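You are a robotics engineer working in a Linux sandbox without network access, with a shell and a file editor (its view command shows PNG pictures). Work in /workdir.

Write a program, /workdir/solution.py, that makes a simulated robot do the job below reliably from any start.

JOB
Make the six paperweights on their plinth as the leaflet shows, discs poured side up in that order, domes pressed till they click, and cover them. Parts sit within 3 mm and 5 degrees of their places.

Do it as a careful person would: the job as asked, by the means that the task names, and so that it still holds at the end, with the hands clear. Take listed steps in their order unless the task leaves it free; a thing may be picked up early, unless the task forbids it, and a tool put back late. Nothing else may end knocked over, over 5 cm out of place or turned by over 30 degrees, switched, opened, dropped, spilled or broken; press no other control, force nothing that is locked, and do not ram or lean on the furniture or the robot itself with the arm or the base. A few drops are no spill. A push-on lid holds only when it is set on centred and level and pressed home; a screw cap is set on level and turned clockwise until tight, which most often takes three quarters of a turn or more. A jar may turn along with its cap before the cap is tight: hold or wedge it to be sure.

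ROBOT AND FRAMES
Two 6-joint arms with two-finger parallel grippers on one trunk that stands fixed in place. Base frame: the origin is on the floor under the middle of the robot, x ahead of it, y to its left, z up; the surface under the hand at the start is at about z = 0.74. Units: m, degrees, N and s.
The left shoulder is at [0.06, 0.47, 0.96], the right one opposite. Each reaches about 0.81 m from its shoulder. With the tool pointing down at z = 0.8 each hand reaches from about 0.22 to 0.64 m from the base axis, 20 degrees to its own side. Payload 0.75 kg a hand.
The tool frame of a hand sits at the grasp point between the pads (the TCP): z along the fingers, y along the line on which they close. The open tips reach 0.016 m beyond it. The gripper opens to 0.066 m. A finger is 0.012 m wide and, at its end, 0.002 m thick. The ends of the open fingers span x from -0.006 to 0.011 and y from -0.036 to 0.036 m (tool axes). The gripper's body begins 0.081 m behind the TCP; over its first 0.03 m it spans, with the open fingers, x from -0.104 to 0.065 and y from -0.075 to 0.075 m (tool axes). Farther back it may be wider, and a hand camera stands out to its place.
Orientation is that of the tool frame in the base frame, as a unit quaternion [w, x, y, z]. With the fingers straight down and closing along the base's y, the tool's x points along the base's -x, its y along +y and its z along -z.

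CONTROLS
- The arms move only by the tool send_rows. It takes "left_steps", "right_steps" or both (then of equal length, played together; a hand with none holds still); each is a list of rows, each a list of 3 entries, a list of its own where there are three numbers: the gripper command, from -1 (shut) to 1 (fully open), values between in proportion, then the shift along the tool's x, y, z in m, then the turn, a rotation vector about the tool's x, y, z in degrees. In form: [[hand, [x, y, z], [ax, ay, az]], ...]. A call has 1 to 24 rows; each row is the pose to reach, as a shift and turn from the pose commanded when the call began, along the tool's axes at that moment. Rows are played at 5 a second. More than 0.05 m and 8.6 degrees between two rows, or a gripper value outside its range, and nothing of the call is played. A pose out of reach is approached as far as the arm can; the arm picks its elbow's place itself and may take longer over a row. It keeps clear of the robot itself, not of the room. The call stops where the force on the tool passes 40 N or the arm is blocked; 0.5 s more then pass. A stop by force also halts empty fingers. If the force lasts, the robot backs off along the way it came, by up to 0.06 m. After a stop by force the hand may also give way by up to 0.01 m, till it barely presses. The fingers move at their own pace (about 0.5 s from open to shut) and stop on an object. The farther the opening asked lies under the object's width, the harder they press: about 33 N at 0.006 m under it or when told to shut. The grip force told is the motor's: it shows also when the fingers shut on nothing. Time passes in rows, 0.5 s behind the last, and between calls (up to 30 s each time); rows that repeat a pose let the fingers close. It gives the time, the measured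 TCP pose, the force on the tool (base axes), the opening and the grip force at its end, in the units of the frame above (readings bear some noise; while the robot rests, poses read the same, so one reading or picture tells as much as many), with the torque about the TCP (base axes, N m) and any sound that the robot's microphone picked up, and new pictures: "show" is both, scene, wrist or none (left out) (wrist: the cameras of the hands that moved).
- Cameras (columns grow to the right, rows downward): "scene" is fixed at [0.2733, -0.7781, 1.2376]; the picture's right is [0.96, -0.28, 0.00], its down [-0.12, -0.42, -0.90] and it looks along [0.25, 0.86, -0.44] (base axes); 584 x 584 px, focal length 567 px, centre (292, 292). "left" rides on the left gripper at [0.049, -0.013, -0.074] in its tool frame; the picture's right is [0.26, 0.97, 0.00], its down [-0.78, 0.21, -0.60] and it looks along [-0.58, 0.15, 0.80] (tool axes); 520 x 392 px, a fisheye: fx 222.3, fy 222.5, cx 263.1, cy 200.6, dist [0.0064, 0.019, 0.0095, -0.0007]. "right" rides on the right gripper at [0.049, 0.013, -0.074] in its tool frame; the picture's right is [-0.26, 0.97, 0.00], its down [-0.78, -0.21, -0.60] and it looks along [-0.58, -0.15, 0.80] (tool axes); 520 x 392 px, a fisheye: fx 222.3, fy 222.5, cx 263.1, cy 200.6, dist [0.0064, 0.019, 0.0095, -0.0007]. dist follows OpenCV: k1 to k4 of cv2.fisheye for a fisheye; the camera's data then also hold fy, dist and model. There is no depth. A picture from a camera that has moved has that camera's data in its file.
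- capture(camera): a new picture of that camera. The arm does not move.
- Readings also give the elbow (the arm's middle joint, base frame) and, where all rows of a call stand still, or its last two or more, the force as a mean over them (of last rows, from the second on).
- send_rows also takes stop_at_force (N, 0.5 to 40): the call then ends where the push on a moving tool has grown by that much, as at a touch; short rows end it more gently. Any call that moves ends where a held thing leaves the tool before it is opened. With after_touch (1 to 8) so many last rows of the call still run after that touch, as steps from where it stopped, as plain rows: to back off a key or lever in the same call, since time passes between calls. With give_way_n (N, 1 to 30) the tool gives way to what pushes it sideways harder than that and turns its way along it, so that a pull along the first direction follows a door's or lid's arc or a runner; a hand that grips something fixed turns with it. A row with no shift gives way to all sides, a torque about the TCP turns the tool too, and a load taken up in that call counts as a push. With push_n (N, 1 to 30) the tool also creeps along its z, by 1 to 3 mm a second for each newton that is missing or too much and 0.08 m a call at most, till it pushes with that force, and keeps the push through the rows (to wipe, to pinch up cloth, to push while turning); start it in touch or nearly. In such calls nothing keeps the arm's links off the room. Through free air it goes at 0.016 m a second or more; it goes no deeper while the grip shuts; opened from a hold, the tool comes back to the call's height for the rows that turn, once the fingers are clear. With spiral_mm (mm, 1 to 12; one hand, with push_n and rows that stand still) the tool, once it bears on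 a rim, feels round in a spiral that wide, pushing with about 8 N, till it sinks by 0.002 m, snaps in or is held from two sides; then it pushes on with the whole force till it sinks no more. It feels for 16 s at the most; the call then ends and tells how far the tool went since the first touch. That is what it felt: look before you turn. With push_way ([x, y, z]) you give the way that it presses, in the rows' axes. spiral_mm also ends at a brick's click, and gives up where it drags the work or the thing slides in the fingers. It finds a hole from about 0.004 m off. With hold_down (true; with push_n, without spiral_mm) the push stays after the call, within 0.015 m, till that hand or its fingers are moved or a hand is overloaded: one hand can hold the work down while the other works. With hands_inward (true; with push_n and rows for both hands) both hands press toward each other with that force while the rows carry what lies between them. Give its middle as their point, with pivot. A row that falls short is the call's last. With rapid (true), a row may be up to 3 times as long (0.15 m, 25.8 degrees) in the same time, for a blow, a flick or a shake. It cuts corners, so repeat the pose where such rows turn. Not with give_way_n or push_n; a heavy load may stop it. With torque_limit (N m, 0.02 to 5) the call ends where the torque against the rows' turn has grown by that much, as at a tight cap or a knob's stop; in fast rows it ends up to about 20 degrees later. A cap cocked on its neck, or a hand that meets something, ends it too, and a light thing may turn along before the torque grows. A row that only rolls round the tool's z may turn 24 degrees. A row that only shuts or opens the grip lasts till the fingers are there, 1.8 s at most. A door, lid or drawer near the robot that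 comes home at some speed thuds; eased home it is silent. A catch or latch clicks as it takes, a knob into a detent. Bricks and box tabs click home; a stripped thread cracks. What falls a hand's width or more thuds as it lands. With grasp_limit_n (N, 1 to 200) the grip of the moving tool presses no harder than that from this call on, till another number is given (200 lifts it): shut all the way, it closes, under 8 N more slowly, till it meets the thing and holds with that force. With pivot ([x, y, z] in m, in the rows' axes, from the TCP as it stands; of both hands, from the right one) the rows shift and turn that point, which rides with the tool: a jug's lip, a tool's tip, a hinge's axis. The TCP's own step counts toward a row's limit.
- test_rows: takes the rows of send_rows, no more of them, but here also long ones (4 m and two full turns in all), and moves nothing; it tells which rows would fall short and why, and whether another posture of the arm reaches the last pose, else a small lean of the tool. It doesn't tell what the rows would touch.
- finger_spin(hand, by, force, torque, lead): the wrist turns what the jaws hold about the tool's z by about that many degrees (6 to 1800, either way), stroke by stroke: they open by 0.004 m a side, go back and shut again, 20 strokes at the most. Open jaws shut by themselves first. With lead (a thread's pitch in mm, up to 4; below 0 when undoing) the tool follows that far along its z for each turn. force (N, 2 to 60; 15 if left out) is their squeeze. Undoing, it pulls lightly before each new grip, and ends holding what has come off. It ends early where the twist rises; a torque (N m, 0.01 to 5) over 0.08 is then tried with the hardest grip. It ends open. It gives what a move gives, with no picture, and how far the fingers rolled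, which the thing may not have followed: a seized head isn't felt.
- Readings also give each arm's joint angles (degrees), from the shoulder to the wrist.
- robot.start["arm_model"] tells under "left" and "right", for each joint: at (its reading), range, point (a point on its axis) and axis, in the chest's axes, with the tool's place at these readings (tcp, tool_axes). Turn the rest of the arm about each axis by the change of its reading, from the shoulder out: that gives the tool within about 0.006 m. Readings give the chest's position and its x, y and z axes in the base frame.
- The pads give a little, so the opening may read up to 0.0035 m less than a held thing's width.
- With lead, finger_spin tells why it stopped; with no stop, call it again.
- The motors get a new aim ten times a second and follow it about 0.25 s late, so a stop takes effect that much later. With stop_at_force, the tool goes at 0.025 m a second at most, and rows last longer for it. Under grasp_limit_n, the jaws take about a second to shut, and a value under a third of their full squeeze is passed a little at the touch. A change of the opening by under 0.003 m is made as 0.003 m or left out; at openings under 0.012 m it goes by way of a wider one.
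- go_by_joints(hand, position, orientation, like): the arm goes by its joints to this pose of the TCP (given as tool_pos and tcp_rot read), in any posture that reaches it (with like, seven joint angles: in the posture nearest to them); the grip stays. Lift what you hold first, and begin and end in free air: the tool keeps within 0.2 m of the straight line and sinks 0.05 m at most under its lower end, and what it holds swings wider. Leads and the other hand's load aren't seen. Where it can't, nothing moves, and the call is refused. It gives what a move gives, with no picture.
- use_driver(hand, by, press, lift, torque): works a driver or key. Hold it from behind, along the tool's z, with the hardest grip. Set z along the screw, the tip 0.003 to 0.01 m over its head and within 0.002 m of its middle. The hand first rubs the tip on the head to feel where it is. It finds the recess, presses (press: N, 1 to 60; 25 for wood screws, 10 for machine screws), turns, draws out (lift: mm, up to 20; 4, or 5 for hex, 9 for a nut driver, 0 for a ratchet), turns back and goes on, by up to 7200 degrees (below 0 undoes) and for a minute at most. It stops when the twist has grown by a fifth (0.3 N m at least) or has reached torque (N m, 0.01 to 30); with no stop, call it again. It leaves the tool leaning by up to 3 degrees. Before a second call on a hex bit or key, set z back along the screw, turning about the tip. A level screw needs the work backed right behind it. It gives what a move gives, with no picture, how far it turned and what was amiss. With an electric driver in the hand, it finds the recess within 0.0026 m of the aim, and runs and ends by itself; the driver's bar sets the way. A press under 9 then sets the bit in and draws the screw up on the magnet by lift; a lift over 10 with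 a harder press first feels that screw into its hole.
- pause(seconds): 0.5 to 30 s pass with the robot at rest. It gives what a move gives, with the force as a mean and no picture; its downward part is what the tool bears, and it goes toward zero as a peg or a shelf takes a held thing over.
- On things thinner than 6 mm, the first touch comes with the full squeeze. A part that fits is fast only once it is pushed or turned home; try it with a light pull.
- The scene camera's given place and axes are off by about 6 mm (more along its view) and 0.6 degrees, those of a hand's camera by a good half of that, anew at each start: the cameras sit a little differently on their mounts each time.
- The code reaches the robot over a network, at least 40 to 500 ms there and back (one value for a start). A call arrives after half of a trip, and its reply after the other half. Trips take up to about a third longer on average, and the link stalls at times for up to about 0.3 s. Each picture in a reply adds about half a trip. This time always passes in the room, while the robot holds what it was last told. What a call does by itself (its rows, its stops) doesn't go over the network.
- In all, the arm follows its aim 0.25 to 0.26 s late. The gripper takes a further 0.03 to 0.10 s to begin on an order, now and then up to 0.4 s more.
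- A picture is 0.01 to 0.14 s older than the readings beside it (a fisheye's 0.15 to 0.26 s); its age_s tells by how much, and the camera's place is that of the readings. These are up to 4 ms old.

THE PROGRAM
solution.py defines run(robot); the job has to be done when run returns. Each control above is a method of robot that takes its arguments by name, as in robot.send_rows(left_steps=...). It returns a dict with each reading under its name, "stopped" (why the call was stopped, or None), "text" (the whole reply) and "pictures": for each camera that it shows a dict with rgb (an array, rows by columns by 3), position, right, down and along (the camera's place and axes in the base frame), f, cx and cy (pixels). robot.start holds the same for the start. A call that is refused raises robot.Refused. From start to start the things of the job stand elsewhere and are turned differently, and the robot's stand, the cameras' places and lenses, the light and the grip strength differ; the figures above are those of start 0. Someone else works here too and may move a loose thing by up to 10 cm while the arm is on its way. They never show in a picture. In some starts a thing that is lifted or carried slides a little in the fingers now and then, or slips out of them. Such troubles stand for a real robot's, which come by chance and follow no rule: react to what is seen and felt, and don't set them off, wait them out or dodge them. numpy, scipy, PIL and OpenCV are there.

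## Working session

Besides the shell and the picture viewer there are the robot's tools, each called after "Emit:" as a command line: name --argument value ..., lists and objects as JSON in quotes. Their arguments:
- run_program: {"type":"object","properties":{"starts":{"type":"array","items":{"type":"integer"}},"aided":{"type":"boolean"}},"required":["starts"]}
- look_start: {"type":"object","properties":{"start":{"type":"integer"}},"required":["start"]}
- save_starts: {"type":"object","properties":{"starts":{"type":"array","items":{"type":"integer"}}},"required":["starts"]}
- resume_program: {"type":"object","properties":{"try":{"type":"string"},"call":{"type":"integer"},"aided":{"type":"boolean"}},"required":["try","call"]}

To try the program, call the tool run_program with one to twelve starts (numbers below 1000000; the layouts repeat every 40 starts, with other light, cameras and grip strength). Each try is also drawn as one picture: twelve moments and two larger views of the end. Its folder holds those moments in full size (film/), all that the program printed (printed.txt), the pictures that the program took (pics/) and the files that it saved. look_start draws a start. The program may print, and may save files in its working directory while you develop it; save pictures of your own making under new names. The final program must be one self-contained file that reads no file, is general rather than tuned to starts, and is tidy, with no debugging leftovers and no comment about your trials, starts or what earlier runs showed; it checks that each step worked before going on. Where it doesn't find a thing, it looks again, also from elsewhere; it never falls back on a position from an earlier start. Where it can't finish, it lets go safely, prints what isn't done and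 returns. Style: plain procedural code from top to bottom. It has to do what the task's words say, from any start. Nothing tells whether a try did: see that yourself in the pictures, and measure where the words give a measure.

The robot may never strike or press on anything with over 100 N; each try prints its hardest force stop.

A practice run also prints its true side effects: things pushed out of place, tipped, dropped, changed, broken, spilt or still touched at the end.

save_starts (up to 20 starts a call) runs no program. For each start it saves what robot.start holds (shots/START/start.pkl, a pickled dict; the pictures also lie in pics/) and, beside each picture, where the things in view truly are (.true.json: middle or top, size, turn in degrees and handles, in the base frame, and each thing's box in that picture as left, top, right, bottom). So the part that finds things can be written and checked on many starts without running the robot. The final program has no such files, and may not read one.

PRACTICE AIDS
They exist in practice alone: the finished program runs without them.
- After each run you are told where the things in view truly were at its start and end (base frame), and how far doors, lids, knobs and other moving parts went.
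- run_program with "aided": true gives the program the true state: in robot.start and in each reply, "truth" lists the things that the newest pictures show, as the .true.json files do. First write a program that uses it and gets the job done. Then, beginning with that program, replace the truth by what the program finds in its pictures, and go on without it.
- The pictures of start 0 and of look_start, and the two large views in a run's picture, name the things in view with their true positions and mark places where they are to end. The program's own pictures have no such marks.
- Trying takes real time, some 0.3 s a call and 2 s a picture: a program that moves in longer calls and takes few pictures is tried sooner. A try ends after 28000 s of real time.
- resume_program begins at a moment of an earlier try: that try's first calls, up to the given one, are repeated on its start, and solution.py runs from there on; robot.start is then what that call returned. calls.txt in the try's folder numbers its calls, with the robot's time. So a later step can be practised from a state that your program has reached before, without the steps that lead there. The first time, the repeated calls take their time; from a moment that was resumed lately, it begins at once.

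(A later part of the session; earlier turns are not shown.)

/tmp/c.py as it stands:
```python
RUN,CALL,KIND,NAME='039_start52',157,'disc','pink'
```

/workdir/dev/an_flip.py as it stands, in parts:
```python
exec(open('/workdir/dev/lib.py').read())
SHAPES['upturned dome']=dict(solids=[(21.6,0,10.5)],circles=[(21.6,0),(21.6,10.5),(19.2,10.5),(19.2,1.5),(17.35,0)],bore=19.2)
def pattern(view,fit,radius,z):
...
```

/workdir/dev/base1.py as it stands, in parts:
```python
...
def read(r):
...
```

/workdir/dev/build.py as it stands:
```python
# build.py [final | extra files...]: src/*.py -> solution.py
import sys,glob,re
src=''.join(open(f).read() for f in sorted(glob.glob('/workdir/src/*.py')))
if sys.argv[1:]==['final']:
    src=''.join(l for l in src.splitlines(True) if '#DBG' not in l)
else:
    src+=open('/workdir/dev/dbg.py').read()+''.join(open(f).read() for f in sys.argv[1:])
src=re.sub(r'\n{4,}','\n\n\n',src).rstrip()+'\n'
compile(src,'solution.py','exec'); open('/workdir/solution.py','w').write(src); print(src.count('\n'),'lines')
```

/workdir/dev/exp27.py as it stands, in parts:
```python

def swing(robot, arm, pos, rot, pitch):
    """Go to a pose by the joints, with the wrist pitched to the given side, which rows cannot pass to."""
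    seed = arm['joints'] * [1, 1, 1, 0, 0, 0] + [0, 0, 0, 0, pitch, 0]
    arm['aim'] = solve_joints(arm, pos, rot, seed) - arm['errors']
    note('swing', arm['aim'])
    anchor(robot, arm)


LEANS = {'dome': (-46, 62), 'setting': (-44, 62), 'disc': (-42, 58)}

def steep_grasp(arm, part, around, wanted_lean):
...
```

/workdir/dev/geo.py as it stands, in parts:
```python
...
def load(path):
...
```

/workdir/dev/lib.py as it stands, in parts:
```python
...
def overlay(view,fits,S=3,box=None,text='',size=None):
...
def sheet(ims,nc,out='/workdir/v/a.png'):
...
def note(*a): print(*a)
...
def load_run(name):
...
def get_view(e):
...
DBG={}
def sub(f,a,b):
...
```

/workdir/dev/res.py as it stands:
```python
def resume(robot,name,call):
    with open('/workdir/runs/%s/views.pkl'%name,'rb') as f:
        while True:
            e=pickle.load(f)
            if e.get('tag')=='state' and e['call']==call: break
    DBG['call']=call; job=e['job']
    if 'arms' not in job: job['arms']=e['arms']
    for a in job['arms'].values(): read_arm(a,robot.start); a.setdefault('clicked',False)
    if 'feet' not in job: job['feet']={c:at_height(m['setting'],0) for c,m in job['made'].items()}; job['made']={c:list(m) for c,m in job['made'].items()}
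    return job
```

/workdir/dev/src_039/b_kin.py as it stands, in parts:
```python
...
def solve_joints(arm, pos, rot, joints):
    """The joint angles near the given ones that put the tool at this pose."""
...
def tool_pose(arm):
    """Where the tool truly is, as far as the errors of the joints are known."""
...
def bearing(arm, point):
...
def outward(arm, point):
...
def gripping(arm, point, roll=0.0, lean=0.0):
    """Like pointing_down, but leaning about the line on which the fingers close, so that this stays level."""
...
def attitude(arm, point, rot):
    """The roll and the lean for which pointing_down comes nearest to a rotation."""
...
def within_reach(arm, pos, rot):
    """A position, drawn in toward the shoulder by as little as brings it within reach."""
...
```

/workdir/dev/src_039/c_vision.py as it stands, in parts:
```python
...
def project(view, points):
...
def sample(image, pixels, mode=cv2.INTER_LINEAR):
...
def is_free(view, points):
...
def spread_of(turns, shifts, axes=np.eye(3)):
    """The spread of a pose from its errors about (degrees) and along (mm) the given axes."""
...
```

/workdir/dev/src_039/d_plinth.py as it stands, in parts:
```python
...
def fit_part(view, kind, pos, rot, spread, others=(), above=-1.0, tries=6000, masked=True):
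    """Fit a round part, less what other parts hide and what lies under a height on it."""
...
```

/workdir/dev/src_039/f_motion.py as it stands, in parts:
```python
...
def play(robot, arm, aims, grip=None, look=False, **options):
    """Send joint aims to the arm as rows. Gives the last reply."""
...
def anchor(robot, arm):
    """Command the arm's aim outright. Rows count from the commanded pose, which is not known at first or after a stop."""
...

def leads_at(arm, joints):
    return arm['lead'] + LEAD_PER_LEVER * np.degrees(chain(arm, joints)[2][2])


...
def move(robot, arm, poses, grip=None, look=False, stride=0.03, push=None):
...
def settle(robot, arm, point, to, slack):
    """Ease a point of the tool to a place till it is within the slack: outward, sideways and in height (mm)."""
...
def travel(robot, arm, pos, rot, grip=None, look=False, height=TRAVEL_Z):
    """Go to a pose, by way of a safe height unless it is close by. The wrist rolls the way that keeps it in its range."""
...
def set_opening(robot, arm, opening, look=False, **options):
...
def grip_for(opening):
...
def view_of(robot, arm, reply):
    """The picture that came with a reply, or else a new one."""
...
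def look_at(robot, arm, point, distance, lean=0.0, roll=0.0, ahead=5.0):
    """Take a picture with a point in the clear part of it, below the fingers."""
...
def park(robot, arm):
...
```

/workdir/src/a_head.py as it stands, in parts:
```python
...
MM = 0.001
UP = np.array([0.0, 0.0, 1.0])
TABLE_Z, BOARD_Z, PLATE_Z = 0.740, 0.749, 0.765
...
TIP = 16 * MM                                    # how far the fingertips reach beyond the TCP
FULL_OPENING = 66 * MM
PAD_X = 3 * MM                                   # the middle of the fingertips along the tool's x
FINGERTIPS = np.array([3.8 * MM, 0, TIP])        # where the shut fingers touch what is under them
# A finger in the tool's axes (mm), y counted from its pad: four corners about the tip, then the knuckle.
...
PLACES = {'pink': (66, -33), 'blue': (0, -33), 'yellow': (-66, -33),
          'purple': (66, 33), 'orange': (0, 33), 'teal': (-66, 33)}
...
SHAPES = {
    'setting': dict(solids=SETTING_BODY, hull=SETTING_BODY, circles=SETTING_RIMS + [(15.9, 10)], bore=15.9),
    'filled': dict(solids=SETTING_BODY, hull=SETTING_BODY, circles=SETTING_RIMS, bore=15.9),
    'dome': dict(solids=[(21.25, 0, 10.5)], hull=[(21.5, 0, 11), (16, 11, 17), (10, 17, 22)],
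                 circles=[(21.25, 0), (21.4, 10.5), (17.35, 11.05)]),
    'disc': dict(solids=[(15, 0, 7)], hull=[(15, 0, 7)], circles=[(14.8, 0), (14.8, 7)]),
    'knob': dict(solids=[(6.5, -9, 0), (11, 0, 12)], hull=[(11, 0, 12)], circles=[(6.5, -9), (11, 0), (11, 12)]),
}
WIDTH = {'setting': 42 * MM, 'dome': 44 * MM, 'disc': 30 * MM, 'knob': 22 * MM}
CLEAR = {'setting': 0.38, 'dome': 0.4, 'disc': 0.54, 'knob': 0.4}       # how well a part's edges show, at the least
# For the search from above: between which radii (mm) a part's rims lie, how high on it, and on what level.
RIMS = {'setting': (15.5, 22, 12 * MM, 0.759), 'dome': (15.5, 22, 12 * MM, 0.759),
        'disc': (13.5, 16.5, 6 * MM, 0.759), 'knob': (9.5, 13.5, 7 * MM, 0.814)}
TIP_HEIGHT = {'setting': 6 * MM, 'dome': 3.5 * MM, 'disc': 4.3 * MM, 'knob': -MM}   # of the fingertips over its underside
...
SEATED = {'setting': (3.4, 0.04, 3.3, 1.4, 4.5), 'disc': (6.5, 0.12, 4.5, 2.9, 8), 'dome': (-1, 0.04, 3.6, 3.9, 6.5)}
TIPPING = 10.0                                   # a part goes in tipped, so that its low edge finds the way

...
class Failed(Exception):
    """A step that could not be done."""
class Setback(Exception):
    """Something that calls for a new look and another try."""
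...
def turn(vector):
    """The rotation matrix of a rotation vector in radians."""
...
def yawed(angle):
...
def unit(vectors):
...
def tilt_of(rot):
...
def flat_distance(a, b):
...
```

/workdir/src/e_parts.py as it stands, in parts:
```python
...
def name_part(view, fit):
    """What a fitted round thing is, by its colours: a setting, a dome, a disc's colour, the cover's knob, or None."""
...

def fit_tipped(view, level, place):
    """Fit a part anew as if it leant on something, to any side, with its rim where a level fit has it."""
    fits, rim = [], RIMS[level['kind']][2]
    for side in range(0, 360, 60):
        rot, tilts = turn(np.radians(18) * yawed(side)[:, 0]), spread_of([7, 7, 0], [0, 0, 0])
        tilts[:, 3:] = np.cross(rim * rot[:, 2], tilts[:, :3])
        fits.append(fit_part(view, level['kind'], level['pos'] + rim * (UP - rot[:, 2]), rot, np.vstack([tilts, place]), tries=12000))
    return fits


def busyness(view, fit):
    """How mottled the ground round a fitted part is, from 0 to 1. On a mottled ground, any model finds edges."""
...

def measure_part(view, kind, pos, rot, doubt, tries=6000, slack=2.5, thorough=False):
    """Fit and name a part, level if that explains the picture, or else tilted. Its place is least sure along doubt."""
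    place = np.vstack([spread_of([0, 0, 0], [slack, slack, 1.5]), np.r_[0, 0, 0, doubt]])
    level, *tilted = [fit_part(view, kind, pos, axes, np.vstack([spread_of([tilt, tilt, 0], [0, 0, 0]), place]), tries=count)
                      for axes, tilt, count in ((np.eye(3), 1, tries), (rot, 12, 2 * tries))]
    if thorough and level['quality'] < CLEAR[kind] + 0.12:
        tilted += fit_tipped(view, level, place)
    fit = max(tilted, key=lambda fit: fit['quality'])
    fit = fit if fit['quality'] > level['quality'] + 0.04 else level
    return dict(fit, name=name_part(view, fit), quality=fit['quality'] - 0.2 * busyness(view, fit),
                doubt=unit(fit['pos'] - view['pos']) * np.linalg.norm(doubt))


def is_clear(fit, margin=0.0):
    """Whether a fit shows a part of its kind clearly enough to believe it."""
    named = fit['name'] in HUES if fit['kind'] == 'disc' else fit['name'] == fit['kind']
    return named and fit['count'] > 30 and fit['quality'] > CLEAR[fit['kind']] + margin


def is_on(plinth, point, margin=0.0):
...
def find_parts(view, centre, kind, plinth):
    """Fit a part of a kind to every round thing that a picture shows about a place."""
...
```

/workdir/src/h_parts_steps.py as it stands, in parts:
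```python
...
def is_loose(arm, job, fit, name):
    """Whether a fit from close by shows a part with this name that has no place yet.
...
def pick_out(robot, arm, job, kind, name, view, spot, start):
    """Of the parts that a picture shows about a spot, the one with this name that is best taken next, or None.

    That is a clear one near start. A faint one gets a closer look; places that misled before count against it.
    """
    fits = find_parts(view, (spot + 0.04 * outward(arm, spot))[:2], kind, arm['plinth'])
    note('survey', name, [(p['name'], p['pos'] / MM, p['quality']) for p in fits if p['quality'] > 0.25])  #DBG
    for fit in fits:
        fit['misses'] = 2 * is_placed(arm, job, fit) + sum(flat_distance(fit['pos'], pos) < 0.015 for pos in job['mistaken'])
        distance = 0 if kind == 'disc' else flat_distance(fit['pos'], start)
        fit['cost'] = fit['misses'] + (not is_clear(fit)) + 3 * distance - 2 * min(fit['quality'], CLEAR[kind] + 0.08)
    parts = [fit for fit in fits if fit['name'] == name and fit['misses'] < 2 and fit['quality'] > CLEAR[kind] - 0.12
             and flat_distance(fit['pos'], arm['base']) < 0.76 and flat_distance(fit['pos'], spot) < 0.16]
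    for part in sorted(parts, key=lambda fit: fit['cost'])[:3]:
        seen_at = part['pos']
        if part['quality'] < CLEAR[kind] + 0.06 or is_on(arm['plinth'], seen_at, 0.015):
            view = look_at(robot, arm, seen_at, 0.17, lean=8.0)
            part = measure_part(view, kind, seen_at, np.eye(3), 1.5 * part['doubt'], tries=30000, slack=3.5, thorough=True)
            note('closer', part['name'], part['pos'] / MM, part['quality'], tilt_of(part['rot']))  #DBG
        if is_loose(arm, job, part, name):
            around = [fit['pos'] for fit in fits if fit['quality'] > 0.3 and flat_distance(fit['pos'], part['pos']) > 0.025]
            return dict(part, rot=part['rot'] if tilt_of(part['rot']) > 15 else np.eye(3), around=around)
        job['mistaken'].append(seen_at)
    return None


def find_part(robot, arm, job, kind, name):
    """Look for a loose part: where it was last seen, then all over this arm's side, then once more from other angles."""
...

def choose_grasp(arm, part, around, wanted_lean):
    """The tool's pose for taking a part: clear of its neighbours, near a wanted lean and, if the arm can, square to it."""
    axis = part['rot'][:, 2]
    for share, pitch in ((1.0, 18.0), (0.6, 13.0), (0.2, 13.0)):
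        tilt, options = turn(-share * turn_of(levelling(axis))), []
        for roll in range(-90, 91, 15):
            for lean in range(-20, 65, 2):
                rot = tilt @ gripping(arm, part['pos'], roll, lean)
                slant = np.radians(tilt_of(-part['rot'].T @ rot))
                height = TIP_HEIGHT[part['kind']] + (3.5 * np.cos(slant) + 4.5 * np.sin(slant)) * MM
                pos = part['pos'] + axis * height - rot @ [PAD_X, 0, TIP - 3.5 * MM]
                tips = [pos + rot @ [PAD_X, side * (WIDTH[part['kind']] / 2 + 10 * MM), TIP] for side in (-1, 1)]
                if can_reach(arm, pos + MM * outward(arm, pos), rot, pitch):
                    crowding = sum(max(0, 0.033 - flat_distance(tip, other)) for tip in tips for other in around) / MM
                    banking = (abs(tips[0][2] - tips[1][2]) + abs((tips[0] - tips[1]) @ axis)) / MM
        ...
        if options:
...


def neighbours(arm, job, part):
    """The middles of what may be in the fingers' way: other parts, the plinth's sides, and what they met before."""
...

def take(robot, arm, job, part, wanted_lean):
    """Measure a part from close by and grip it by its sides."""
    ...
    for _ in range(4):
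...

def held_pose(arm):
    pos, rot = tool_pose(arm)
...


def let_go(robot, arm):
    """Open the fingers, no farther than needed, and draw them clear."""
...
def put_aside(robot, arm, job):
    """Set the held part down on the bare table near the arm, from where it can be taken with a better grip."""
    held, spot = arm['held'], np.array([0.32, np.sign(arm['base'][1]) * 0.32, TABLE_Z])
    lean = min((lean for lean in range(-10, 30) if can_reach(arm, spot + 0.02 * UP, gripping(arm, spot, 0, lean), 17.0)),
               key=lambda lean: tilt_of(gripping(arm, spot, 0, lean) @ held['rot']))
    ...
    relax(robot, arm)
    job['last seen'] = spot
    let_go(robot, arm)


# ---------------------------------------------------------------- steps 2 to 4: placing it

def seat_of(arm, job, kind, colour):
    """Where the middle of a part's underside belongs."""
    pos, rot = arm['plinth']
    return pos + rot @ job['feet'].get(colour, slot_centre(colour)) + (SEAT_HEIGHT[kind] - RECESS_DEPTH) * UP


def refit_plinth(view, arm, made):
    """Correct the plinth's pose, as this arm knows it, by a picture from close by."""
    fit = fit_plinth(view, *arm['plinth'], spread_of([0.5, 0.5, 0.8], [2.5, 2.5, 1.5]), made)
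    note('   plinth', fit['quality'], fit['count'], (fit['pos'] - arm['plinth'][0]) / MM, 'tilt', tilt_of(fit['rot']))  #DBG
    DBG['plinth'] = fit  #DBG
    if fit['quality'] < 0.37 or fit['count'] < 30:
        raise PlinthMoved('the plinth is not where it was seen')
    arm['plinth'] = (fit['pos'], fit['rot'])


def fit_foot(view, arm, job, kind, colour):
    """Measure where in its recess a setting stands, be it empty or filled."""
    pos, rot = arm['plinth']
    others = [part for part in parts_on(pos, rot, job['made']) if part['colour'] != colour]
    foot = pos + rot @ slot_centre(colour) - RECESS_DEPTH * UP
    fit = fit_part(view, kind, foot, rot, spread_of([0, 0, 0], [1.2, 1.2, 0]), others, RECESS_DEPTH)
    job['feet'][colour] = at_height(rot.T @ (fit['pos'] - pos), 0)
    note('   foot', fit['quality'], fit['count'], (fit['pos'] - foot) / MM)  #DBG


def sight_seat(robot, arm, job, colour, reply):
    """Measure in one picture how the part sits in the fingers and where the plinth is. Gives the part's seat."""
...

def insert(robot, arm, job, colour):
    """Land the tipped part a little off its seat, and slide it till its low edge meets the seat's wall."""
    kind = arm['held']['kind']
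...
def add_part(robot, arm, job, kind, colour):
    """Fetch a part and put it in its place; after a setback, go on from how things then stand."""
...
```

```bash
cd /workdir; ls -d runs/04*; cat > /tmp/t1.py <<'EOF'
exec(open('/workdir/dev/an_flip.py').read().split("if __name__")[0])
SHAPES['upturned setting']=dict(solids=[(21.1,0,11.7)],circles=[(21.1,0),(21.1,11.7)])
V,K=load_run('044')
print(sorted(V))
ims=[]
job=None
for n in range(11,16):
    v=get_view(V[n]); arm=V[n]['arm']
    fits=find_parts(v,np.array([0.33,0.22]),'setting',arm['plinth'])
    fits=[f for f in fits if flat_distance(f['pos'],[0.32,0.22])<0.06]
    print(n,[(f['name'],f['pos']*1000,round(f['quality'],2),round(tilt_of(f['rot']))) for f in fits])
    out=[]
    for f in fits[:1]:
        u=fit_part(v,'upturned setting',f['pos'],np.eye(3),np.vstack([spread_of([1,1,0],[3,3,2]),np.r_[0,0,0,8*MM*unit(f['pos']-v['pos'])]]),tries=20000)
        print('   up',u['quality'],u['count'],u['pos']*1000,pattern(v,u,17,11.7),pattern(v,f,17,15))
        out=[u,f]
    ims.append(overlay(v,out,S=2,box=100 if out else (160,100,360,300),text=n))
sheet(ims,3)
EOF
python3 /tmp/t1.py; tail -5 runs/044*/log.txt
```

```text
runs/040_start52
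runs/041_start52
runs/042_start52
runs/043_start52
runs/044_start52
runs/045_start52
[0, 1, 2, 3, 4, 5, 6, 7, 8, 9, 10, 11, 12, 13, 14, 15]
11 [('setting', array([315.61, 224.31, 738.05]), 0.68, 3)]
   up 0.9144238429550753 47 [315.77 224.71 738.24] 0.4814288175570709 0.5288204070751341
12 [('setting', array([311.25, 228.3 , 758.42]), 0.44, 0)]
   up 0.7506754690386244 68 [317.   221.63 733.4 ] 0.4453502705532275 0.5659629801620101
13 [('setting', array([311.9 , 228.33, 753.26]), 0.39, 0)]
   up 0.7300962399881455 66 [316.57 223.17 738.8 ] 0.8606505656174005 1.1646698257554606
14 [('setting', array([311.15, 228.94, 749.26]), 0.44, 1)]
   up 0.6233916392741848 61 [316.61 222.84 741.55] 0.36289486917447367 0.8824710267644768
15 [('setting', array([313.4 , 227.06, 750.68]), 0.54, 1)]
   up 0.8857855471556876 45 [315.3  223.86 741.18] 0.3120434615148773 0.3504652113608546
c59 v11    miss [-0.29 -0.10 0.23 0.16 -0.21 -0.27] [-0.51 1.31 -0.47]
c60 v12    miss [0.07 -0.14 0.21 -0.06 -0.20 0.43] [-0.47 -0.28 0.07]
c61 v13    miss [0.08 -0.25 0.66 0.09 -0.54 -0.34] [-2.38 -0.63 -0.65]
c62 v14    miss [-0.11 0.22 -0.33 -0.02 0.40 0.05] [0.33 0.77 -0.11]
c63 v15    miss [0.11 -0.15 0.05 -0.03 -0.11 0.11] [0.10 -0.43 0.46]
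```

View /workdir/v/a.png

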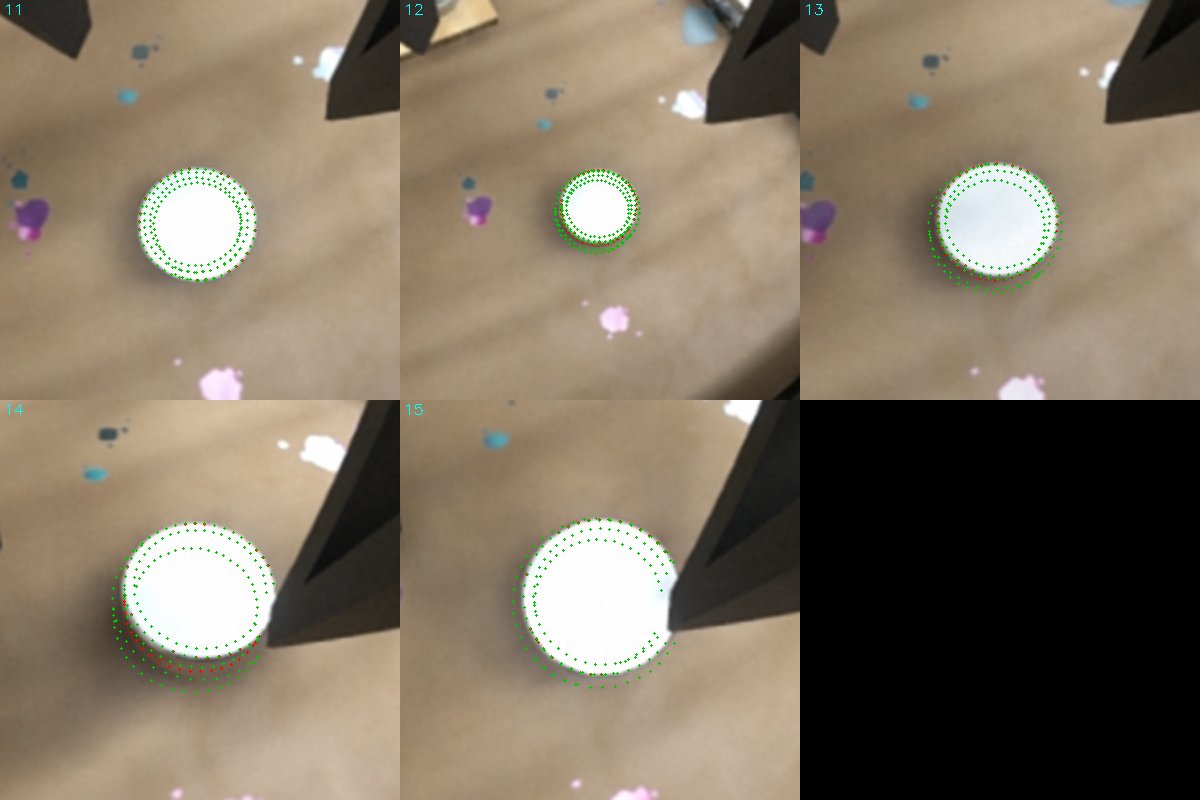

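```bash
cd /workdir; cp -r src dev/src_045; cat > /tmp/e1.py <<'EOF'
exec(open('/workdir/dev/lib.py').read())
sub('a_head',"""    'knob': dict(solids=[(6.5, -9, 0), (11, 0, 12)], hull=[(11, 0, 12)], circles=[(6.5, -9), (11, 0), (11, 12)]),
}
""","""    'knob': dict(solids=[(6.5, -9, 0), (11, 0, 12)], hull=[(11, 0, 12)], circles=[(6.5, -9), (11, 0), (11, 12)]),
    'upturned setting': dict(solids=[(21.1, 0, 11), (20.3, 11, 11.7)], circles=[(21.1, 0), (20.3, 11.7)]),
    'upturned dome': dict(solids=[(21.6, 0, 10.5)], bore=19.2,
                          circles=[(21.6, 0), (21.6, 10.5), (19.2, 10.5), (19.2, 1.5), (17.35, 0)]),
}
""")
sub('a_head',"""TIPPING = 10.0 ""","""# An upturned part: how high (mm) its band stands, and how far the hand leans to take it and to lay it down.
TURNING = {'setting': (6.9, -44, 62), 'disc': (0, -42, 58), 'dome': (11.5, -46, 62)}
TIPPING = 10.0 """)
sub('e_parts','''def fit_tipped(view, level, place):''','''def fit_tipped(view, shape, level, place):''')
sub('e_parts','''fits, rim = [], RIMS[level['kind']][2]''','''fits, rim = [], RIMS[shape.split()[-1]][2]''')
sub('e_parts','''fit_part(view, level['kind'], level['pos'] + rim''','''fit_part(view, shape, level['pos'] + rim''')
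s=open('/workdir/src/e_parts.py').read()
a=s.index('def measure_part'); b=s.index('def is_clear')
s=s[:a]+'''def measure_part(view, kind, pos, rot, doubt, tries=6000, slack=2.5, thorough=False, upturned=False):
    """Fit and name a part, level if that explains the picture, or else tilted. Its place is least sure along doubt."""
    shape = 'upturned ' + kind if upturned and kind != 'disc' else kind
    place = np.vstack([spread_of([0, 0, 0], [slack, slack, 1.5]), np.r_[0, 0, 0, doubt]])
    level, *tilted = [fit_part(view, shape, pos, axes, np.vstack([spread_of([tilt, tilt, 0], [0, 0, 0]), place]), tries=count)
                      for axes, tilt, count in ((np.eye(3), 1, tries), (rot, 12, 2 * tries))]
    if thorough and level['quality'] < CLEAR[kind] + 0.12:
        tilted += fit_tipped(view, level, place)
    fit = max(tilted, key=lambda fit: fit['quality'])
    fit = dict(fit if fit['quality'] > level['quality'] + 0.04 else level, kind=kind, upturned=upturned)
    return dict(fit, name=name_part(view, fit), quality=fit['quality'] - 0.2 * busyness(view, fit),
                doubt=unit(fit['pos'] - view['pos']) * np.linalg.norm(doubt))


def pattern(view, fit, radius, z):
    """How much a part's upper face varies beyond smooth shading, as a share of its brightness."""
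    cells = np.stack(np.meshgrid(*[np.arange(-20, 21, 1.5)] * 2), -1).reshape(-1, 2)
    points = np.c_[cells, np.full(len(cells), z)] * MM @ fit['rot'].T + fit['pos']
    keep = (np.hypot(*cells.T) < radius) & is_free(view, points)
    if keep.sum() < 60:
        return 1.0
    colours, cells = sample(view['image'], project(view, points))[0][keep], cells[keep]
    terms = np.c_[np.ones(len(cells)), cells, cells ** 2, cells.prod(1)]
    rest = colours - terms @ np.linalg.lstsq(terms, colours, rcond=None)[0]
    return float(np.abs(rest).mean(0).max() / colours.mean())


def inspect_part(view, kind, pos, rot, doubt):
    """Measure a part from close by and tell which side is up: a disc's and a setting's undersides are plain."""
    fit = measure_part(view, kind, pos, rot, doubt, 30000, 3.3, thorough=True)
    if kind in ('disc', 'knob'):
        fit['pattern'] = pattern(view, fit, 12, 7)  #DBG
        return dict(fit, upturned=kind == 'disc' and pattern(view, fit, 12, 7) < 0.035)
    other = measure_part(view, kind, fit['pos'], np.eye(3), 6 * MM * unit(doubt), 15000, upturned=True)
    fit['pattern'] = other['pattern'] = (pattern(view, other, 17, 11.7), fit['quality'], other['quality'])  #DBG
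    if kind == 'setting':
        return other if other['quality'] > max(fit['quality'] + 0.05, 0.55) and pattern(view, other, 17, 11.7) < 0.02 else fit
    return other if other['quality'] > fit['quality'] - 0.03 else fit


'''+s[b:]
s=s.replace('''def fit_tipped(view, shape, level, place):''','''def fit_tipped(view, level, place):''').replace('''RIMS[shape.split()[-1]][2]''','''RIMS[level['kind']][2]''').replace('''fit_part(view, shape, level['pos'] + rim''','''fit_part(view, level['kind'], level['pos'] + rim''')
open('/workdir/src/e_parts.py','w').write(s)
EOF
python3 /tmp/e1.py
cat > dev/an_flip2.py <<'EOF'
exec(open('/workdir/dev/lib.py').read())
out=[]
dirs=sorted(sum([glob.glob('/workdir/runs/'+p) for p in sys.argv[2:]],[]))
for d in dirs:
    name=os.path.basename(d)
    if not os.path.exists(d+'/views.pkl'): continue
    V={};K=[]
    with open(d+'/views.pkl','rb') as f:
        while True:
            try: e=pickle.load(f)
            except Exception: break
            if 'tag' in e: K.append(e)
            else: V[e['n']]=e
    for k in K:
        if k['tag']=='hover':
            f=k['fit']
            if not f['name'] or f['kind']=='knob': continue
            try: v=get_view(V[k['n']])
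            except Exception as e: continue
            g=inspect_part(v,f['kind'],f['pos'],f['rot'],3*MM*unit(f['pos']-v['pos']))
            out.append((name,k['n'],f['kind'],g['name'],f['quality'],g['upturned'],g['pattern'],g['pos']*1000))
    pickle.dump(out,open(sys.argv[1],'wb'))
EOF
ls runs | grep -E "start(2|13|15)$"; (python3 dev/an_flip2.py /tmp/f1.pkl '039_*' '04*' > /tmp/f1.txt 2>&1 &) ; timeout 570 python3 dev/an_flip2.py /tmp/f2.pkl '03*_start2' '02*_start2' '03*_start13' '03*_start15' '038*' '033*'; echo done
```

```text
008_start2
011_start2
017_start2
020_start2
021_start13
032_start13
032_start2
033_start15
038_start15
done
```

```bash
cd /workdir; sleep 100; cat /tmp/f1.txt; pgrep -f an_flip2; cat > /tmp/t2.py <<'EOF'
import pickle,numpy as np
np.set_printoptions(precision=3,suppress=True)
o=pickle.load(open('/tmp/f1.pkl','rb'))+pickle.load(open('/tmp/f2.pkl','rb'))
print(len(o))
for e in o:
    if e[5]: print('UP',e)
d=sorted([e for e in o if e[2]=='disc' and not e[5]],key=lambda e:e[6]); print([(e[0],e[1],round(e[6],3)) for e in d[:6]],len(d))
d=sorted([e for e in o if e[2]=='setting' and not e[5]],key=lambda e:e[6][0]); print([(e[0],e[1],np.array(e[6])) for e in d[:8]],len(d))
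d=sorted([e for e in o if e[2]=='dome' and not e[5]],key=lambda e:e[6][1]-e[6][2]); print([(e[0],e[1],np.array(e[6])) for e in d[:10]],len(d))
EOF
python3 /tmp/t2.py
```

```text
752
UP ('039_start52', 119, 'dome', 'dome', 0.48591987077364734, True, (0.12934439386211832, 0.4942836186481767, 0.5057869734148802), array([644.813, 383.684, 760.164]))
UP ('039_start52', 120, 'dome', 'dome', 0.47078157928356046, True, (0.1446036529808555, 0.47430719377321284, 0.5412295056850003), array([644.66 , 383.248, 760.378]))
UP ('039_start52', 121, 'dome', 'dome', 0.4689021098600348, True, (0.12995438591004854, 0.47066063736149466, 0.5028802197346708), array([644.343, 383.667, 760.591]))
UP ('039_start52', 129, 'dome', 'dome', 0.5133719510599432, True, (0.19922643752457642, 0.5181045538045068, 0.6005643620589725), array([326.108, 228.464, 751.496]))
UP ('039_start52', 139, 'dome', 'dome', 0.5127614928184675, True, (0.19337131902833285, 0.5082636633399437, 0.5554843596351626), array([333.901, 220.513, 751.577]))
UP ('039_start52', 148, 'dome', 'dome', 0.5103815771099325, True, (0.18992994708504682, 0.5158120938114202, 0.5667884897336583), array([333.44 , 216.261, 751.682]))
UP ('039_start52', 157, 'dome', 'dome', 0.5080082071656458, True, (0.19793539927316153, 0.514574973248918, 0.5813981907224345), array([334.44 , 217.306, 751.806]))
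UP ('039_start52', 168, 'dome', 'dome', 0.5192716241884523, True, (0.19208385320739202, 0.5191253487456071, 0.5496060688364968), array([334.679, 214.843, 751.769]))
UP ('039_start52', 174, 'dome', 'dome', 0.5529226548018472, True, (0.24970952497410795, 0.5229203479975099, 0.6025984871025277), array([272.555,  32.72 , 791.285]))
UP ('039_start52', 175, 'dome', 'dome', 0.45260325154500175, True, (0.20511306586024666, 0.4257288371083244, 0.5578892570734515), array([272.92 ,  32.488, 790.965]))
UP ('039_start52', 185, 'dome', 'dome', 0.5080540278786819, True, (0.19141228582751713, 0.5109585244356092, 0.5575818211503805), array([335.522, 218.435, 751.852]))
UP ('039_start52', 192, 'dome', 'dome', 0.5047843519807816, True, (0.19434990480590658, 0.5086598825050851, 0.5498795639868135), array([333.983, 214.483, 751.872]))
UP ('039_start52', 200, 'dome', 'dome', 0.5045238052975116, True, (0.1982486141386832, 0.5068502610897937, 0.5568363633143285), array([333.088, 217.316, 751.747]))
UP ('039_start52', 209, 'dome', 'dome', 0.5185563567083799, True, (0.1875664196340072, 0.525440741792847, 0.5779152999484266), array([331.624, 217.567, 752.305]))
UP ('039_start52', 216, 'dome', 'dome', 0.5596432259597194, True, (0.18162675495204625, 0.5417522172962475, 0.5682826081667467), array([336.554, 213.229, 751.569]))
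UP ('039_start52', 217, 'dome', 'dome', 0.42642590394885976, True, (0.14875445505546328, 0.42517174440770167, 0.552915289809156), array([337.115, 213.99 , 752.161]))
UP ('039_start52', 218, 'dome', 'dome', 0.5607103206816124, True, (0.17676550819338605, 0.5689542055272304, 0.5564583289150379), array([336.581, 213.362, 751.728]))
UP ('039_start52', 219, 'dome', 'dome', 0.41651194581210915, True, (0.1492802816976122, 0.4175946985608432, 0.5453814132671513), array([337.189, 214.111, 751.602]))
UP ('039_start52', 233, 'dome', 'dome', 0.5518773522131784, True, (0.18846422964166643, 0.5621162862236613, 0.5874669101936305), array([327.093, 219.657, 751.79 ]))
UP ('039_start52', 234, 'dome', 'dome', 0.4004826719969573, True, (0.15402554743137342, 0.47808454372668346, 0.5567131731609429), array([327.321, 220.262, 751.732]))
UP ('039_start52', 235, 'dome', 'dome', 0.546305412352469, True, (0.19298309174806832, 0.5404563771413429, 0.5840065143381369), array([326.595, 219.424, 751.804]))
UP ('039_start52', 236, 'dome', 'dome', 0.41951561495058154, True, (0.14997920873809306, 0.418502645999145, 0.5549833111737259), array([327.571, 220.564, 751.709]))
UP ('040_start52', 1, 'dome', 'dome', 0.46803599928576245, True, (0.12941061288327943, 0.4859188886627696, 0.5028925201040174), array([644.654, 383.768, 760.287]))
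UP ('040_start52', 2, 'dome', 'dome', 0.43053974019135793, True, (0.14536941024204886, 0.42949313316559196, 0.5320333904734618), array([644.602, 383.135, 760.336]))
UP ('040_start52', 3, 'dome', 'dome', 0.4118599516254717, True, (0.1293160721972267, 0.40540615988600637, 0.4976142544296534), array([644.555, 383.697, 760.224]))
UP ('040_start52', 4, 'dome', 'dome', 0.45047148123640524, True, (0.12917111752941893, 0.4429825245255391, 0.5193016118956245), array([644.414, 383.593, 760.608]))
UP ('040_start52', 6, 'dome', 'dome', 0.5647353772083819, True, (0.09611254285575943, 0.5666126173467109, 0.6437800962441447), array([331.97 , 216.538, 752.116]))
UP ('041_start52', 1, 'dome', 'dome', 0.42685933226207484, True, (0.13275749947903956, 0.4256220078512277, 0.49349587206240186), array([644.645, 383.672, 760.298]))
UP ('041_start52', 3, 'dome', 'dome', 0.6513918503900539, True, (0.08917619823120718, 0.6551407109722839, 0.6714889322975812), array([334.919, 213.488, 752.253]))
UP ('042_start52', 1, 'dome', 'dome', 0.42685933226207484, True, (0.13275749947903956, 0.4256220078512277, 0.49349587206240186), array([644.645, 383.672, 760.298]))
UP ('043_start52', 1, 'dome', 'dome', 0.3983873975050599, True, (0.1317801772277007, 0.3701105401582858, 0.4932010085106451), array([644.556, 383.544, 760.24 ]))
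UP ('043_start52', 2, 'dome', 'dome', 0.4513869218937914, True, (0.13901865096218022, 0.45288302912060024, 0.46860770649197014), array([645.145, 383.631, 760.139]))
UP ('043_start52', 3, 'dome', 'dome', 0.4366104538566969, True, (0.12644581031442356, 0.4358469405813061, 0.4892465522853069), array([644.435, 383.606, 759.968]))
[('033_start47', 157, 0.076), ('039_start50', 61, 0.086), ('033_start16', 62, 0.087), ('039_start54', 113, 0.088), ('039_start54', 114, 0.089), ('033_start16', 73, 0.09)] 237
[('033_start15', 60, array([0.024, 0.395, 0.559])), ('033_start15', 60, array([0.024, 0.395, 0.559])), ('033_start47', 82, array([0.024, 0.322, 0.533])), ('033_start15', 57, array([0.026, 0.34 , 0.501])), ('033_start15', 57, array([0.026, 0.34 , 0.501])), ('033_start15', 115, array([0.026, 0.374, 0.536])), ('033_start15', 115, array([0.026, 0.374, 0.536])), ('033_start15', 112, array([0.026, 0.323, 0.525]))] 265
[('043_start52', 8, array([0.148, 0.559, 0.464])), ('039_start54', 131, array([0.051, 0.551, 0.445])), ('033_start46', 89, array([0.057, 0.566, 0.447])), ('039_start54', 130, array([0.058, 0.499, 0.378])), ('039_start51', 94, array([0.057, 0.6  , 0.478])), ('033_start14', 90, array([0.068, 0.554, 0.429])), ('043_start52', 7, array([0.153, 0.584, 0.442])), ('039_start48', 110, array([0.079, 0.521, 0.376])), ('042_start52', 3, array([0.144, 0.601, 0.454])), ('033_start46', 88, array([0.046, 0.549, 0.393]))] 217
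```

```bash
cd /workdir; cat > /tmp/e2.py <<'EOF'
exec(open('/workdir/dev/lib.py').read())
sub('e_parts',"""other['quality'] > max(fit['quality'] + 0.05, 0.55) and pattern(view, other, 17, 11.7) < 0.02""","""other['quality'] > max(fit['quality'], 0.55) and pattern(view, other, 17, 11.7) < 0.017""")
sub('e_parts',"""pattern(view, fit, 12, 7) < 0.035""","""pattern(view, fit, 12, 7) < 0.04""")
sub('f_motion','''def leads_at(''','''def swing(robot, arm, pos, rot, pitch):
    """Go to a pose by the joints, with the wrist pitched to about this angle; rows do not get past a straight wrist."""
    arm['aim'] = solve_joints(arm, pos, rot, np.r_[arm['joints'][:3], 0, pitch, 0]) - arm['errors']
    anchor(robot, arm)
    if np.abs(arm['joints'] - arm['aim']).max() > 5:
        arm.update(aim=arm['joints'].copy(), anchored=False)
        raise Failed('the wrist did not swing over')


def leads_at(''')
sub('h_parts',"""    That is a clear one near start. A faint one gets a closer look; places that misled before count against it.""",
"""    That is a clear one near start. Unless it is beyond doubt, it gets a closer look; places that misled count against it.""")
sub('h_parts',"""        if part['quality'] < CLEAR[kind] + 0.06 or is_on(arm['plinth'], seen_at, 0.015):
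            view = look_at(robot, arm, seen_at, 0.17, lean=8.0)
            part = measure_part(view, kind, seen_at, np.eye(3), 1.5 * part['doubt'], tries=30000, slack=3.5, thorough=True)
""","""        if part['quality'] < CLEAR[kind] + 0.06 or is_on(arm['plinth'], seen_at, 0.015):
            part = inspect_part(look_at(robot, arm, seen_at, 0.17, lean=8.0), kind, seen_at, np.eye(3), 1.5 * part['doubt'])
""")
sub('h_parts','''def choose_grasp(''','''def grasp_position(part, rot):
    """Where the tool has to be, in this rotation, for its fingertips to stand at their height beside a part."""
    slant = np.radians(tilt_of(-part['rot'].T @ rot))
    height = TIP_HEIGHT[part['kind']] + (3.5 * np.cos(slant) + 4.5 * np.sin(slant)) * MM
    return part['pos'] + part['rot'][:, 2] * height - rot @ PADS


def choose_grasp(''')
sub('h_parts',"""                slant = np.radians(tilt_of(-part['rot'].T @ rot))
                height = TIP_HEIGHT[part['kind']] + (3.5 * np.cos(slant) + 4.5 * np.sin(slant)) * MM
                pos = part['pos'] + axis * height - rot @ [PAD_X, 0, TIP - 3.5 * MM]
""","""                pos = grasp_position(part, rot)
""")
sub('a_head',"""FINGERTIPS = ""","""PADS = np.array([PAD_X, 0, TIP - 3.5 * MM])      # between the ends of the pads, which hold a part
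FINGERTIPS = """)
s=open('/workdir/src/h_parts_steps.py').read()
a=s.index('def take('); b=s.index('def held_pose')
s=s[:a]+'''def grip_part(robot, arm, job, part, pos, rot):
    """Go down beside a part with the fingers just clear of it, and shut them on it."""
    kind, above = part['kind'], tool_pose(arm)[0]
    move(robot, arm, [(pos + 9 * MM * part['rot'][:, 2], rot)], grip_for(WIDTH[kind] + 14 * MM), stride=0.012)
    settle(robot, arm, np.zeros(3), pos, (2.0, 2.5, 1.0 if kind == 'disc' else 1.5))
    if tool_pose(arm)[0][2] > pos[2] + 2.8 * MM:
        job['in the way'] += [pos + rot @ [PAD_X, side * (WIDTH[kind] / 2 + 20 * MM), TIP] for side in (-1, 1)]
        move(robot, arm, [(above, rot)], stride=0.012)
        raise Setback(f'the fingers do not get down beside the {kind}')
    set_opening(robot, arm, 0.0)
    now, axes = tool_pose(arm)
    note('shut', axes.T @ (now - pos) / MM, arm['opening'] / MM, 'plan', axes.T @ (part['pos'] - now) / MM)  #DBG
    if not -4.5 * MM < arm['opening'] - WIDTH[kind] < 2 * MM:
        set_opening(robot, arm, min(max(arm['opening'], WIDTH[kind]) + 10 * MM, FULL_OPENING))
        move(robot, arm, [(above, rot)], stride=0.012)
        raise Setback(f'the {kind} was not gripped')
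    place, axis = np.array([part['pos'] - now, part['rot'][:, 2]]) @ axes * [1, 0, 1]      # the pads centre and square it
    arm['held'] = dict(kind=kind, pos=place, rot=turn([0, np.arctan2(axis[0], axis[2]), 0]), width=arm['opening'],
                       upturned=part['upturned'])
    arm['clicked'] = False


def take(robot, arm, job, part, wanted_lean):
    """Measure a part from close by and grip it by its sides."""
    kind, name, around = part['kind'], part['name'], neighbours(arm, job, part)
    for _ in range(4):
        job['last seen'] = part['pos']
        job['mistaken'].append(part['pos'])
        pos, rot = choose_grasp(arm, part, around, wanted_lean)
        above = within_reach(arm, pos + 0.03 * part['rot'][:, 2], rot)
        view = view_of(robot, arm, travel(robot, arm, above, rot, 1.0, look=True))
        fit = inspect_part(view, kind, part['pos'], part['rot'], part['doubt'])
        note('hover', fit['name'], 'UPTURNED' * int(fit['upturned']), fit['quality'], fit['count'], (fit['pos'] - part['pos']) / MM, fit['pos'] / MM, 'tilt', tilt_of(fit['rot']), attitude(arm, pos, rot), fit['pattern'])  #DBG
        keep('hover', fit=fit)  #DBG
        if not is_loose(arm, job, fit, name):
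            raise Setback(f'the {kind} is not where it was seen')
        job['mistaken'].pop()
        fit['rot'] = fit['rot'] if tilt_of(fit['rot']) > 5 else np.eye(3)
        shift = fit['pos'] - part['pos']
        settled = flat_distance(shift, UP) < 6 * MM and abs(shift[2]) < 12 * MM and tilt_of(part['rot'].T @ fit['rot']) < 5
        pos, part = pos + shift, dict(fit, doubt=fit['doubt'] / 2)
        if settled:
            break
    grip_part(robot, arm, job, part, pos, rot)


'''+s[b:]
open('/workdir/src/h_parts_steps.py','w').write(s)
sub('h_parts',"""    held, spot = arm['held'], np.array([0.32, np.sign(arm['base'][1]) * 0.32, TABLE_Z])
""","""    held = arm['held']
    spot = np.array([0.32, np.sign(arm['base'][1]) * 0.32, TABLE_Z + held['upturned'] * TURNING[held['kind']][0] * MM])
""")
sub('h_parts','''    job['last seen'] = spot
    let_go(robot, arm)
''','''    job['last seen'] = spot
    let_go(robot, arm)


def turn_over(robot, arm, job, name):
    """Turn the held part right side up: take it anew leaning far back, and roll it onto the table leaning far forward."""
    kind, side = arm['held']['kind'], np.sign(arm['base'][1])
    put_aside(robot, arm, job)
    part = dict(kind=kind, pos=job['last seen'], rot=np.eye(3))
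    rot = gripping(arm, part['pos'], -90 * side - bearing(arm, part['pos']), TURNING[kind][1])
    view = view_of(robot, arm, travel(robot, arm, grasp_position(part, rot) + 0.03 * UP, rot, 1.0, look=True))
    part = dict(measure_part(view, kind, part['pos'], np.eye(3), 1.5 * MM * UP, 30000, 5.0, upturned=True), rot=np.eye(3))
    note('steep', part['name'], part['quality'], part['count'], part['pos'] / MM)  #DBG
    keep('hover', fit=part)  #DBG
    if not is_loose(arm, job, part, name):
        raise Setback(f'the {kind} is not where it was put')
    grip_part(robot, arm, job, part, grasp_position(part, rot), rot)

    spot = np.array([0.35, 0.2 * side, TABLE_Z + WIDTH[kind] / 2])
    upright, rot, inward = gripping(arm, spot), gripping(arm, spot, 0, TURNING[kind][2]), -outward(arm, spot)
    pos = spot - rot @ PADS
    travel(robot, arm, pos + 0.08 * UP, upright)
    swing(robot, arm, pos + 0.08 * UP, rot, -60)
    arm['held'], job['last seen'] = None, spot + 0.04 * inward
    move(robot, arm, [(pos + 6 * MM * UP, rot)], stride=0.015, push=0 * UP)
    play(robot, arm, [arm['aim']] * 3, grasp_limit_n=5)
    for draw, sink in ((15, 4), (30, 7), (45, 9)):
        move(robot, arm, [(pos + (draw * inward - sink * UP) * MM, rot)] * 2, stride=0.005, push=inward)
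        note('roll', (tool_pose(arm)[0] - pos) @ yawed(bearing(arm, spot)) / MM, arm['opening'] / MM)  #DBG
    set_opening(robot, arm, WIDTH[kind] + 16 * MM, grasp_limit_n=200)
    move(robot, arm, [(pos + 0.08 * UP + 0.04 * inward, rot)], push=0 * UP)
    swing(robot, arm, pos + 0.08 * UP, upright, 40)
''')
sub('h_parts',"""                insert(robot, arm, job, colour)
                at_seat = True""","""                if arm['held']['upturned']:
                    turn_over(robot, arm, job, name)
                    continue
                insert(robot, arm, job, colour)
                at_seat = True""")
EOF
python3 /tmp/e2.py
cat > dev/exp28.py <<'EOF'
def run(robot):
    job = resume(robot, RUN, CALL)
    arm = job['arms']['right' if KIND == 'disc' else 'left']
    for colour in PLACES:
        if KIND not in job['made'].get(colour, []):
            break
    if FLIP:
        job['mistaken'], job['in the way'] = [], []
        take(robot, arm, job, find_part(robot, arm, job, KIND, colour if KIND == 'disc' else KIND), 0)
        real = SHAPES['upturned setting'], SHAPES['upturned dome'], dict(TURNING)
        SHAPES['upturned setting'], SHAPES['upturned dome'] = SHAPES['setting'], SHAPES['dome']
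        TURNING[KIND] = (0,) + TURNING[KIND][1:]
        turn_over(robot, arm, job, colour if KIND == 'disc' else KIND)
        SHAPES['upturned setting'], SHAPES['upturned dome'] = real[:2]
        TURNING.update(real[2])
    add_part(robot, arm, job, KIND, colour)
    park(robot, arm)
EOF
echo "RUN,CALL,KIND,FLIP='039_start52',387,'dome',0" > /tmp/c.py; python3 dev/build.py dev/res.py /tmp/c.py dev/exp28.py
```

```text
1755 lines
```

Emit:
resume_program --try "039_start52" --call 387

```text
start 52: the program ran to its end; ended at 909 s after 47 calls; force stops 0; side effects: none; picture: runs/046_start52/film.png
truly, at the start (base frame, m): slate plinth middle [0.485, 0.099, 0.752], turned 177.0 degrees; metal setting middle [0.472, 0.318, 0.758], turned -164.0 degrees; teal poured disc middle [0.505, -0.279, 0.759], turned -85.0 degrees; metal setting middle [0.503, 0.252, 0.758], turned -90.0 degrees; orange poured disc middle [0.563, -0.274, 0.759], turned -85.0 degrees; metal setting middle [0.575, 0.324, 0.758], turned -90.0 degrees; purple poured disc middle [0.494, -0.155, 0.759], turned -85.0 degrees; metal setting middle [0.575, 0.252, 0.758], turned -90.0 degrees; yellow poured disc middle [0.557, -0.212, 0.759], turned -85.0 degrees; metal setting middle [0.647, 0.324, 0.758], turned -90.0 degrees; blue poured disc middle [0.552, -0.15, 0.759], turned -85.0 degrees; metal setting middle [0.671, 0.209, 0.756], turned 108.0 degrees; pink poured disc middle [0.5, -0.217, 0.759], turned -85.0 degrees; clear cover middle [0.666, -0.267, 0.784], turned 90.0 degrees; glass dome middle [0.503, 0.468, 0.76], turned -90.0 degrees; glass dome middle [0.503, 0.396, 0.76], turned -90.0 degrees
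truly, at the end (base frame, m): slate plinth middle [0.337, -0.003, 0.752], turned 179.0 degrees; metal setting middle [0.402, -0.038, 0.77], turned 158.0 degrees; teal poured disc middle [0.273, 0.031, 0.775], turned -43.0 degrees; metal setting middle [0.336, -0.037, 0.77], turned -127.0 degrees; orange poured disc middle [0.338, 0.03, 0.775], turned 27.0 degrees; metal setting middle [0.271, -0.035, 0.77], turned -146.0 degrees; purple poured disc middle [0.404, 0.028, 0.775], turned -68.0 degrees; metal setting middle [0.404, 0.028, 0.77], turned -122.0 degrees; yellow poured disc middle [0.271, -0.035, 0.775], turned -50.0 degrees; metal setting middle [0.272, 0.031, 0.77], turned -143.0 degrees; blue poured disc middle [0.336, -0.036, 0.775], turned -61.0 degrees; metal setting middle [0.338, 0.03, 0.77], turned 111.0 degrees; pink poured disc middle [0.402, -0.039, 0.775], turned -62.0 degrees; clear cover middle [0.675, -0.267, 0.784], turned 90.0 degrees; glass dome middle [0.402, -0.038, 0.784], turned -150.0 degrees; glass dome middle [0.336, -0.037, 0.784], turned -139.0 degrees
```

```bash
cd /workdir; grep -v miss runs/046_start52/log.txt | cut -c1-220; cat runs/046_start52/printed.txt
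```

```text
c387 v-1 ===== dome teal
c388 v-1 ANCHOR left [-0.01 0.01 -0.04 0.11 0.27 0.00]
c390 v0 survey dome ((dome [646.5 383.2 749.6] 0.584) (setting [771.7 368.5 743.0] 0.258) (setting [803.8 272.8 745.8] 0.302) (setting [850.9 241.6 740.6] 0.399) (setting [836.3 266.0 748.8] 0.278))
c391 v1 hover dome UPTURNED 0.511 168 [-2.14 0.90 9.18] [644.3 384.1 758.8] tilt 1.0 (-2.88e-16 4.0) (0.128 0.466 0.511)
c394 v1 shut [-2.42 -0.90 -0.53] 42.3 plan [6.13 0.94 20.3]
c400 v2 steep dome 0.418 175 [320.4 320.4 752.9]
c403 v2 shut [0.96 0.76 -0.15] 42.6 plan [-4.59 -0.61 19.0]
c404 v2 ANCHOR left [0.02 -0.90 40.7 -0.28 -100.3 0.31]
c408 v2 roll [-11.9 -0.45 -1.35] 43.2
c409 v2 roll [-25.4 -0.58 -4.98] 42.9
c410 v2 roll [-38.7 0.13 -7.12] 42.9
c412 v2 ANCHOR left [-0.70 5.05 -47.1 -1.21 105.9 0.28]
c413 v2 ===== dome teal
c414 v3 survey dome ((dome [325.8 215.0 729.9] 0.688) (setting [251.6 76.6 743.6] 0.361) (setting [402.4 31.8 769.2] 0.632) (setting [451.8 77.3 747.3] 0.318))
c415 v4 hover dome  0.605 109 [-2.08 4.08 11.2] [323.8 219.0 741.1] tilt 0.15 (1.05e-14 -0) (0.0677 0.605 0.394)
c418 v4 shut [0.19 0.01 0.84] 42.0 plan [2.74 0.02 18.7]
c419 v5    held 0.604 110 [2.83 0.04 19.0] tilt [-0.50 9.50 0.09]
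c419 v5    plinth 0.808 114 [-0.04 -0.26 -0.29] tilt 0.109
c419 v5 gap dome teal [-6.49 -1.10 26.5]
c420 v5 start 10.0 (0.0291 10.2) [-2.38 0.26 14.4]
c423 v6    held 0.588 111 [3.75 -0.05 18.6] tilt [-0.25 2.61 0.08]
c423 v6    plinth 0.75 110 [0.15 0.07 0.05] tilt 0.0884
c423 v6 gap dome teal [0.48 0.07 2.07]
c423 v6 stroke 3 along 0.479 off 0.484 depth 3.9 tilt 2.6
c426 v7    plinth 0.827 199 [0.18 -0.47 -0.18] tilt 0.0727
c426 v7 placed True dome teal dome (0.607 111 [0.56 -0.08 1.06] 1.48e-06) (0.679 111 [0.17 0.09 2.13] 1.7)
c431 v7 press 6 [-0.59 1.02 22.3] (-5.4 11.9 16.9)
c432 v7 REPLY None (heard: snap) (-2.1 4.6 21.9)
c432 v7 press 11 [-1.52 1.38 21.2] (-2.1 4.6 21.9)
```

```bash
cd /workdir; echo "RUN,CALL,KIND,FLIP='039_start52',32,'setting',1" > /tmp/c.py; python3 dev/build.py dev/res.py /tmp/c.py dev/exp28.py; grep "=====" runs/039_start50/log.txt | head -20
```

```text
1755 lines
c31 v11 ===== setting pink
c44 v16 ===== setting blue
c59 v21 ===== setting yellow
c72 v26 ===== setting purple
c86 v31 ===== setting orange
c102 v37 ===== setting teal
c116 v42 ===== disc pink
c131 v49 ===== disc blue
c145 v54 ===== disc yellow
c158 v59 ===== disc purple
c175 v66 ===== disc orange
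c191 v74 ===== disc teal
c209 v81 ===== dome pink
c232 v86 ===== dome blue
c257 v93 ===== dome yellow
c279 v98 ===== dome purple
c299 v103 ===== dome orange
c321 v108 ===== dome teal
c343 v113 ===== cover
```

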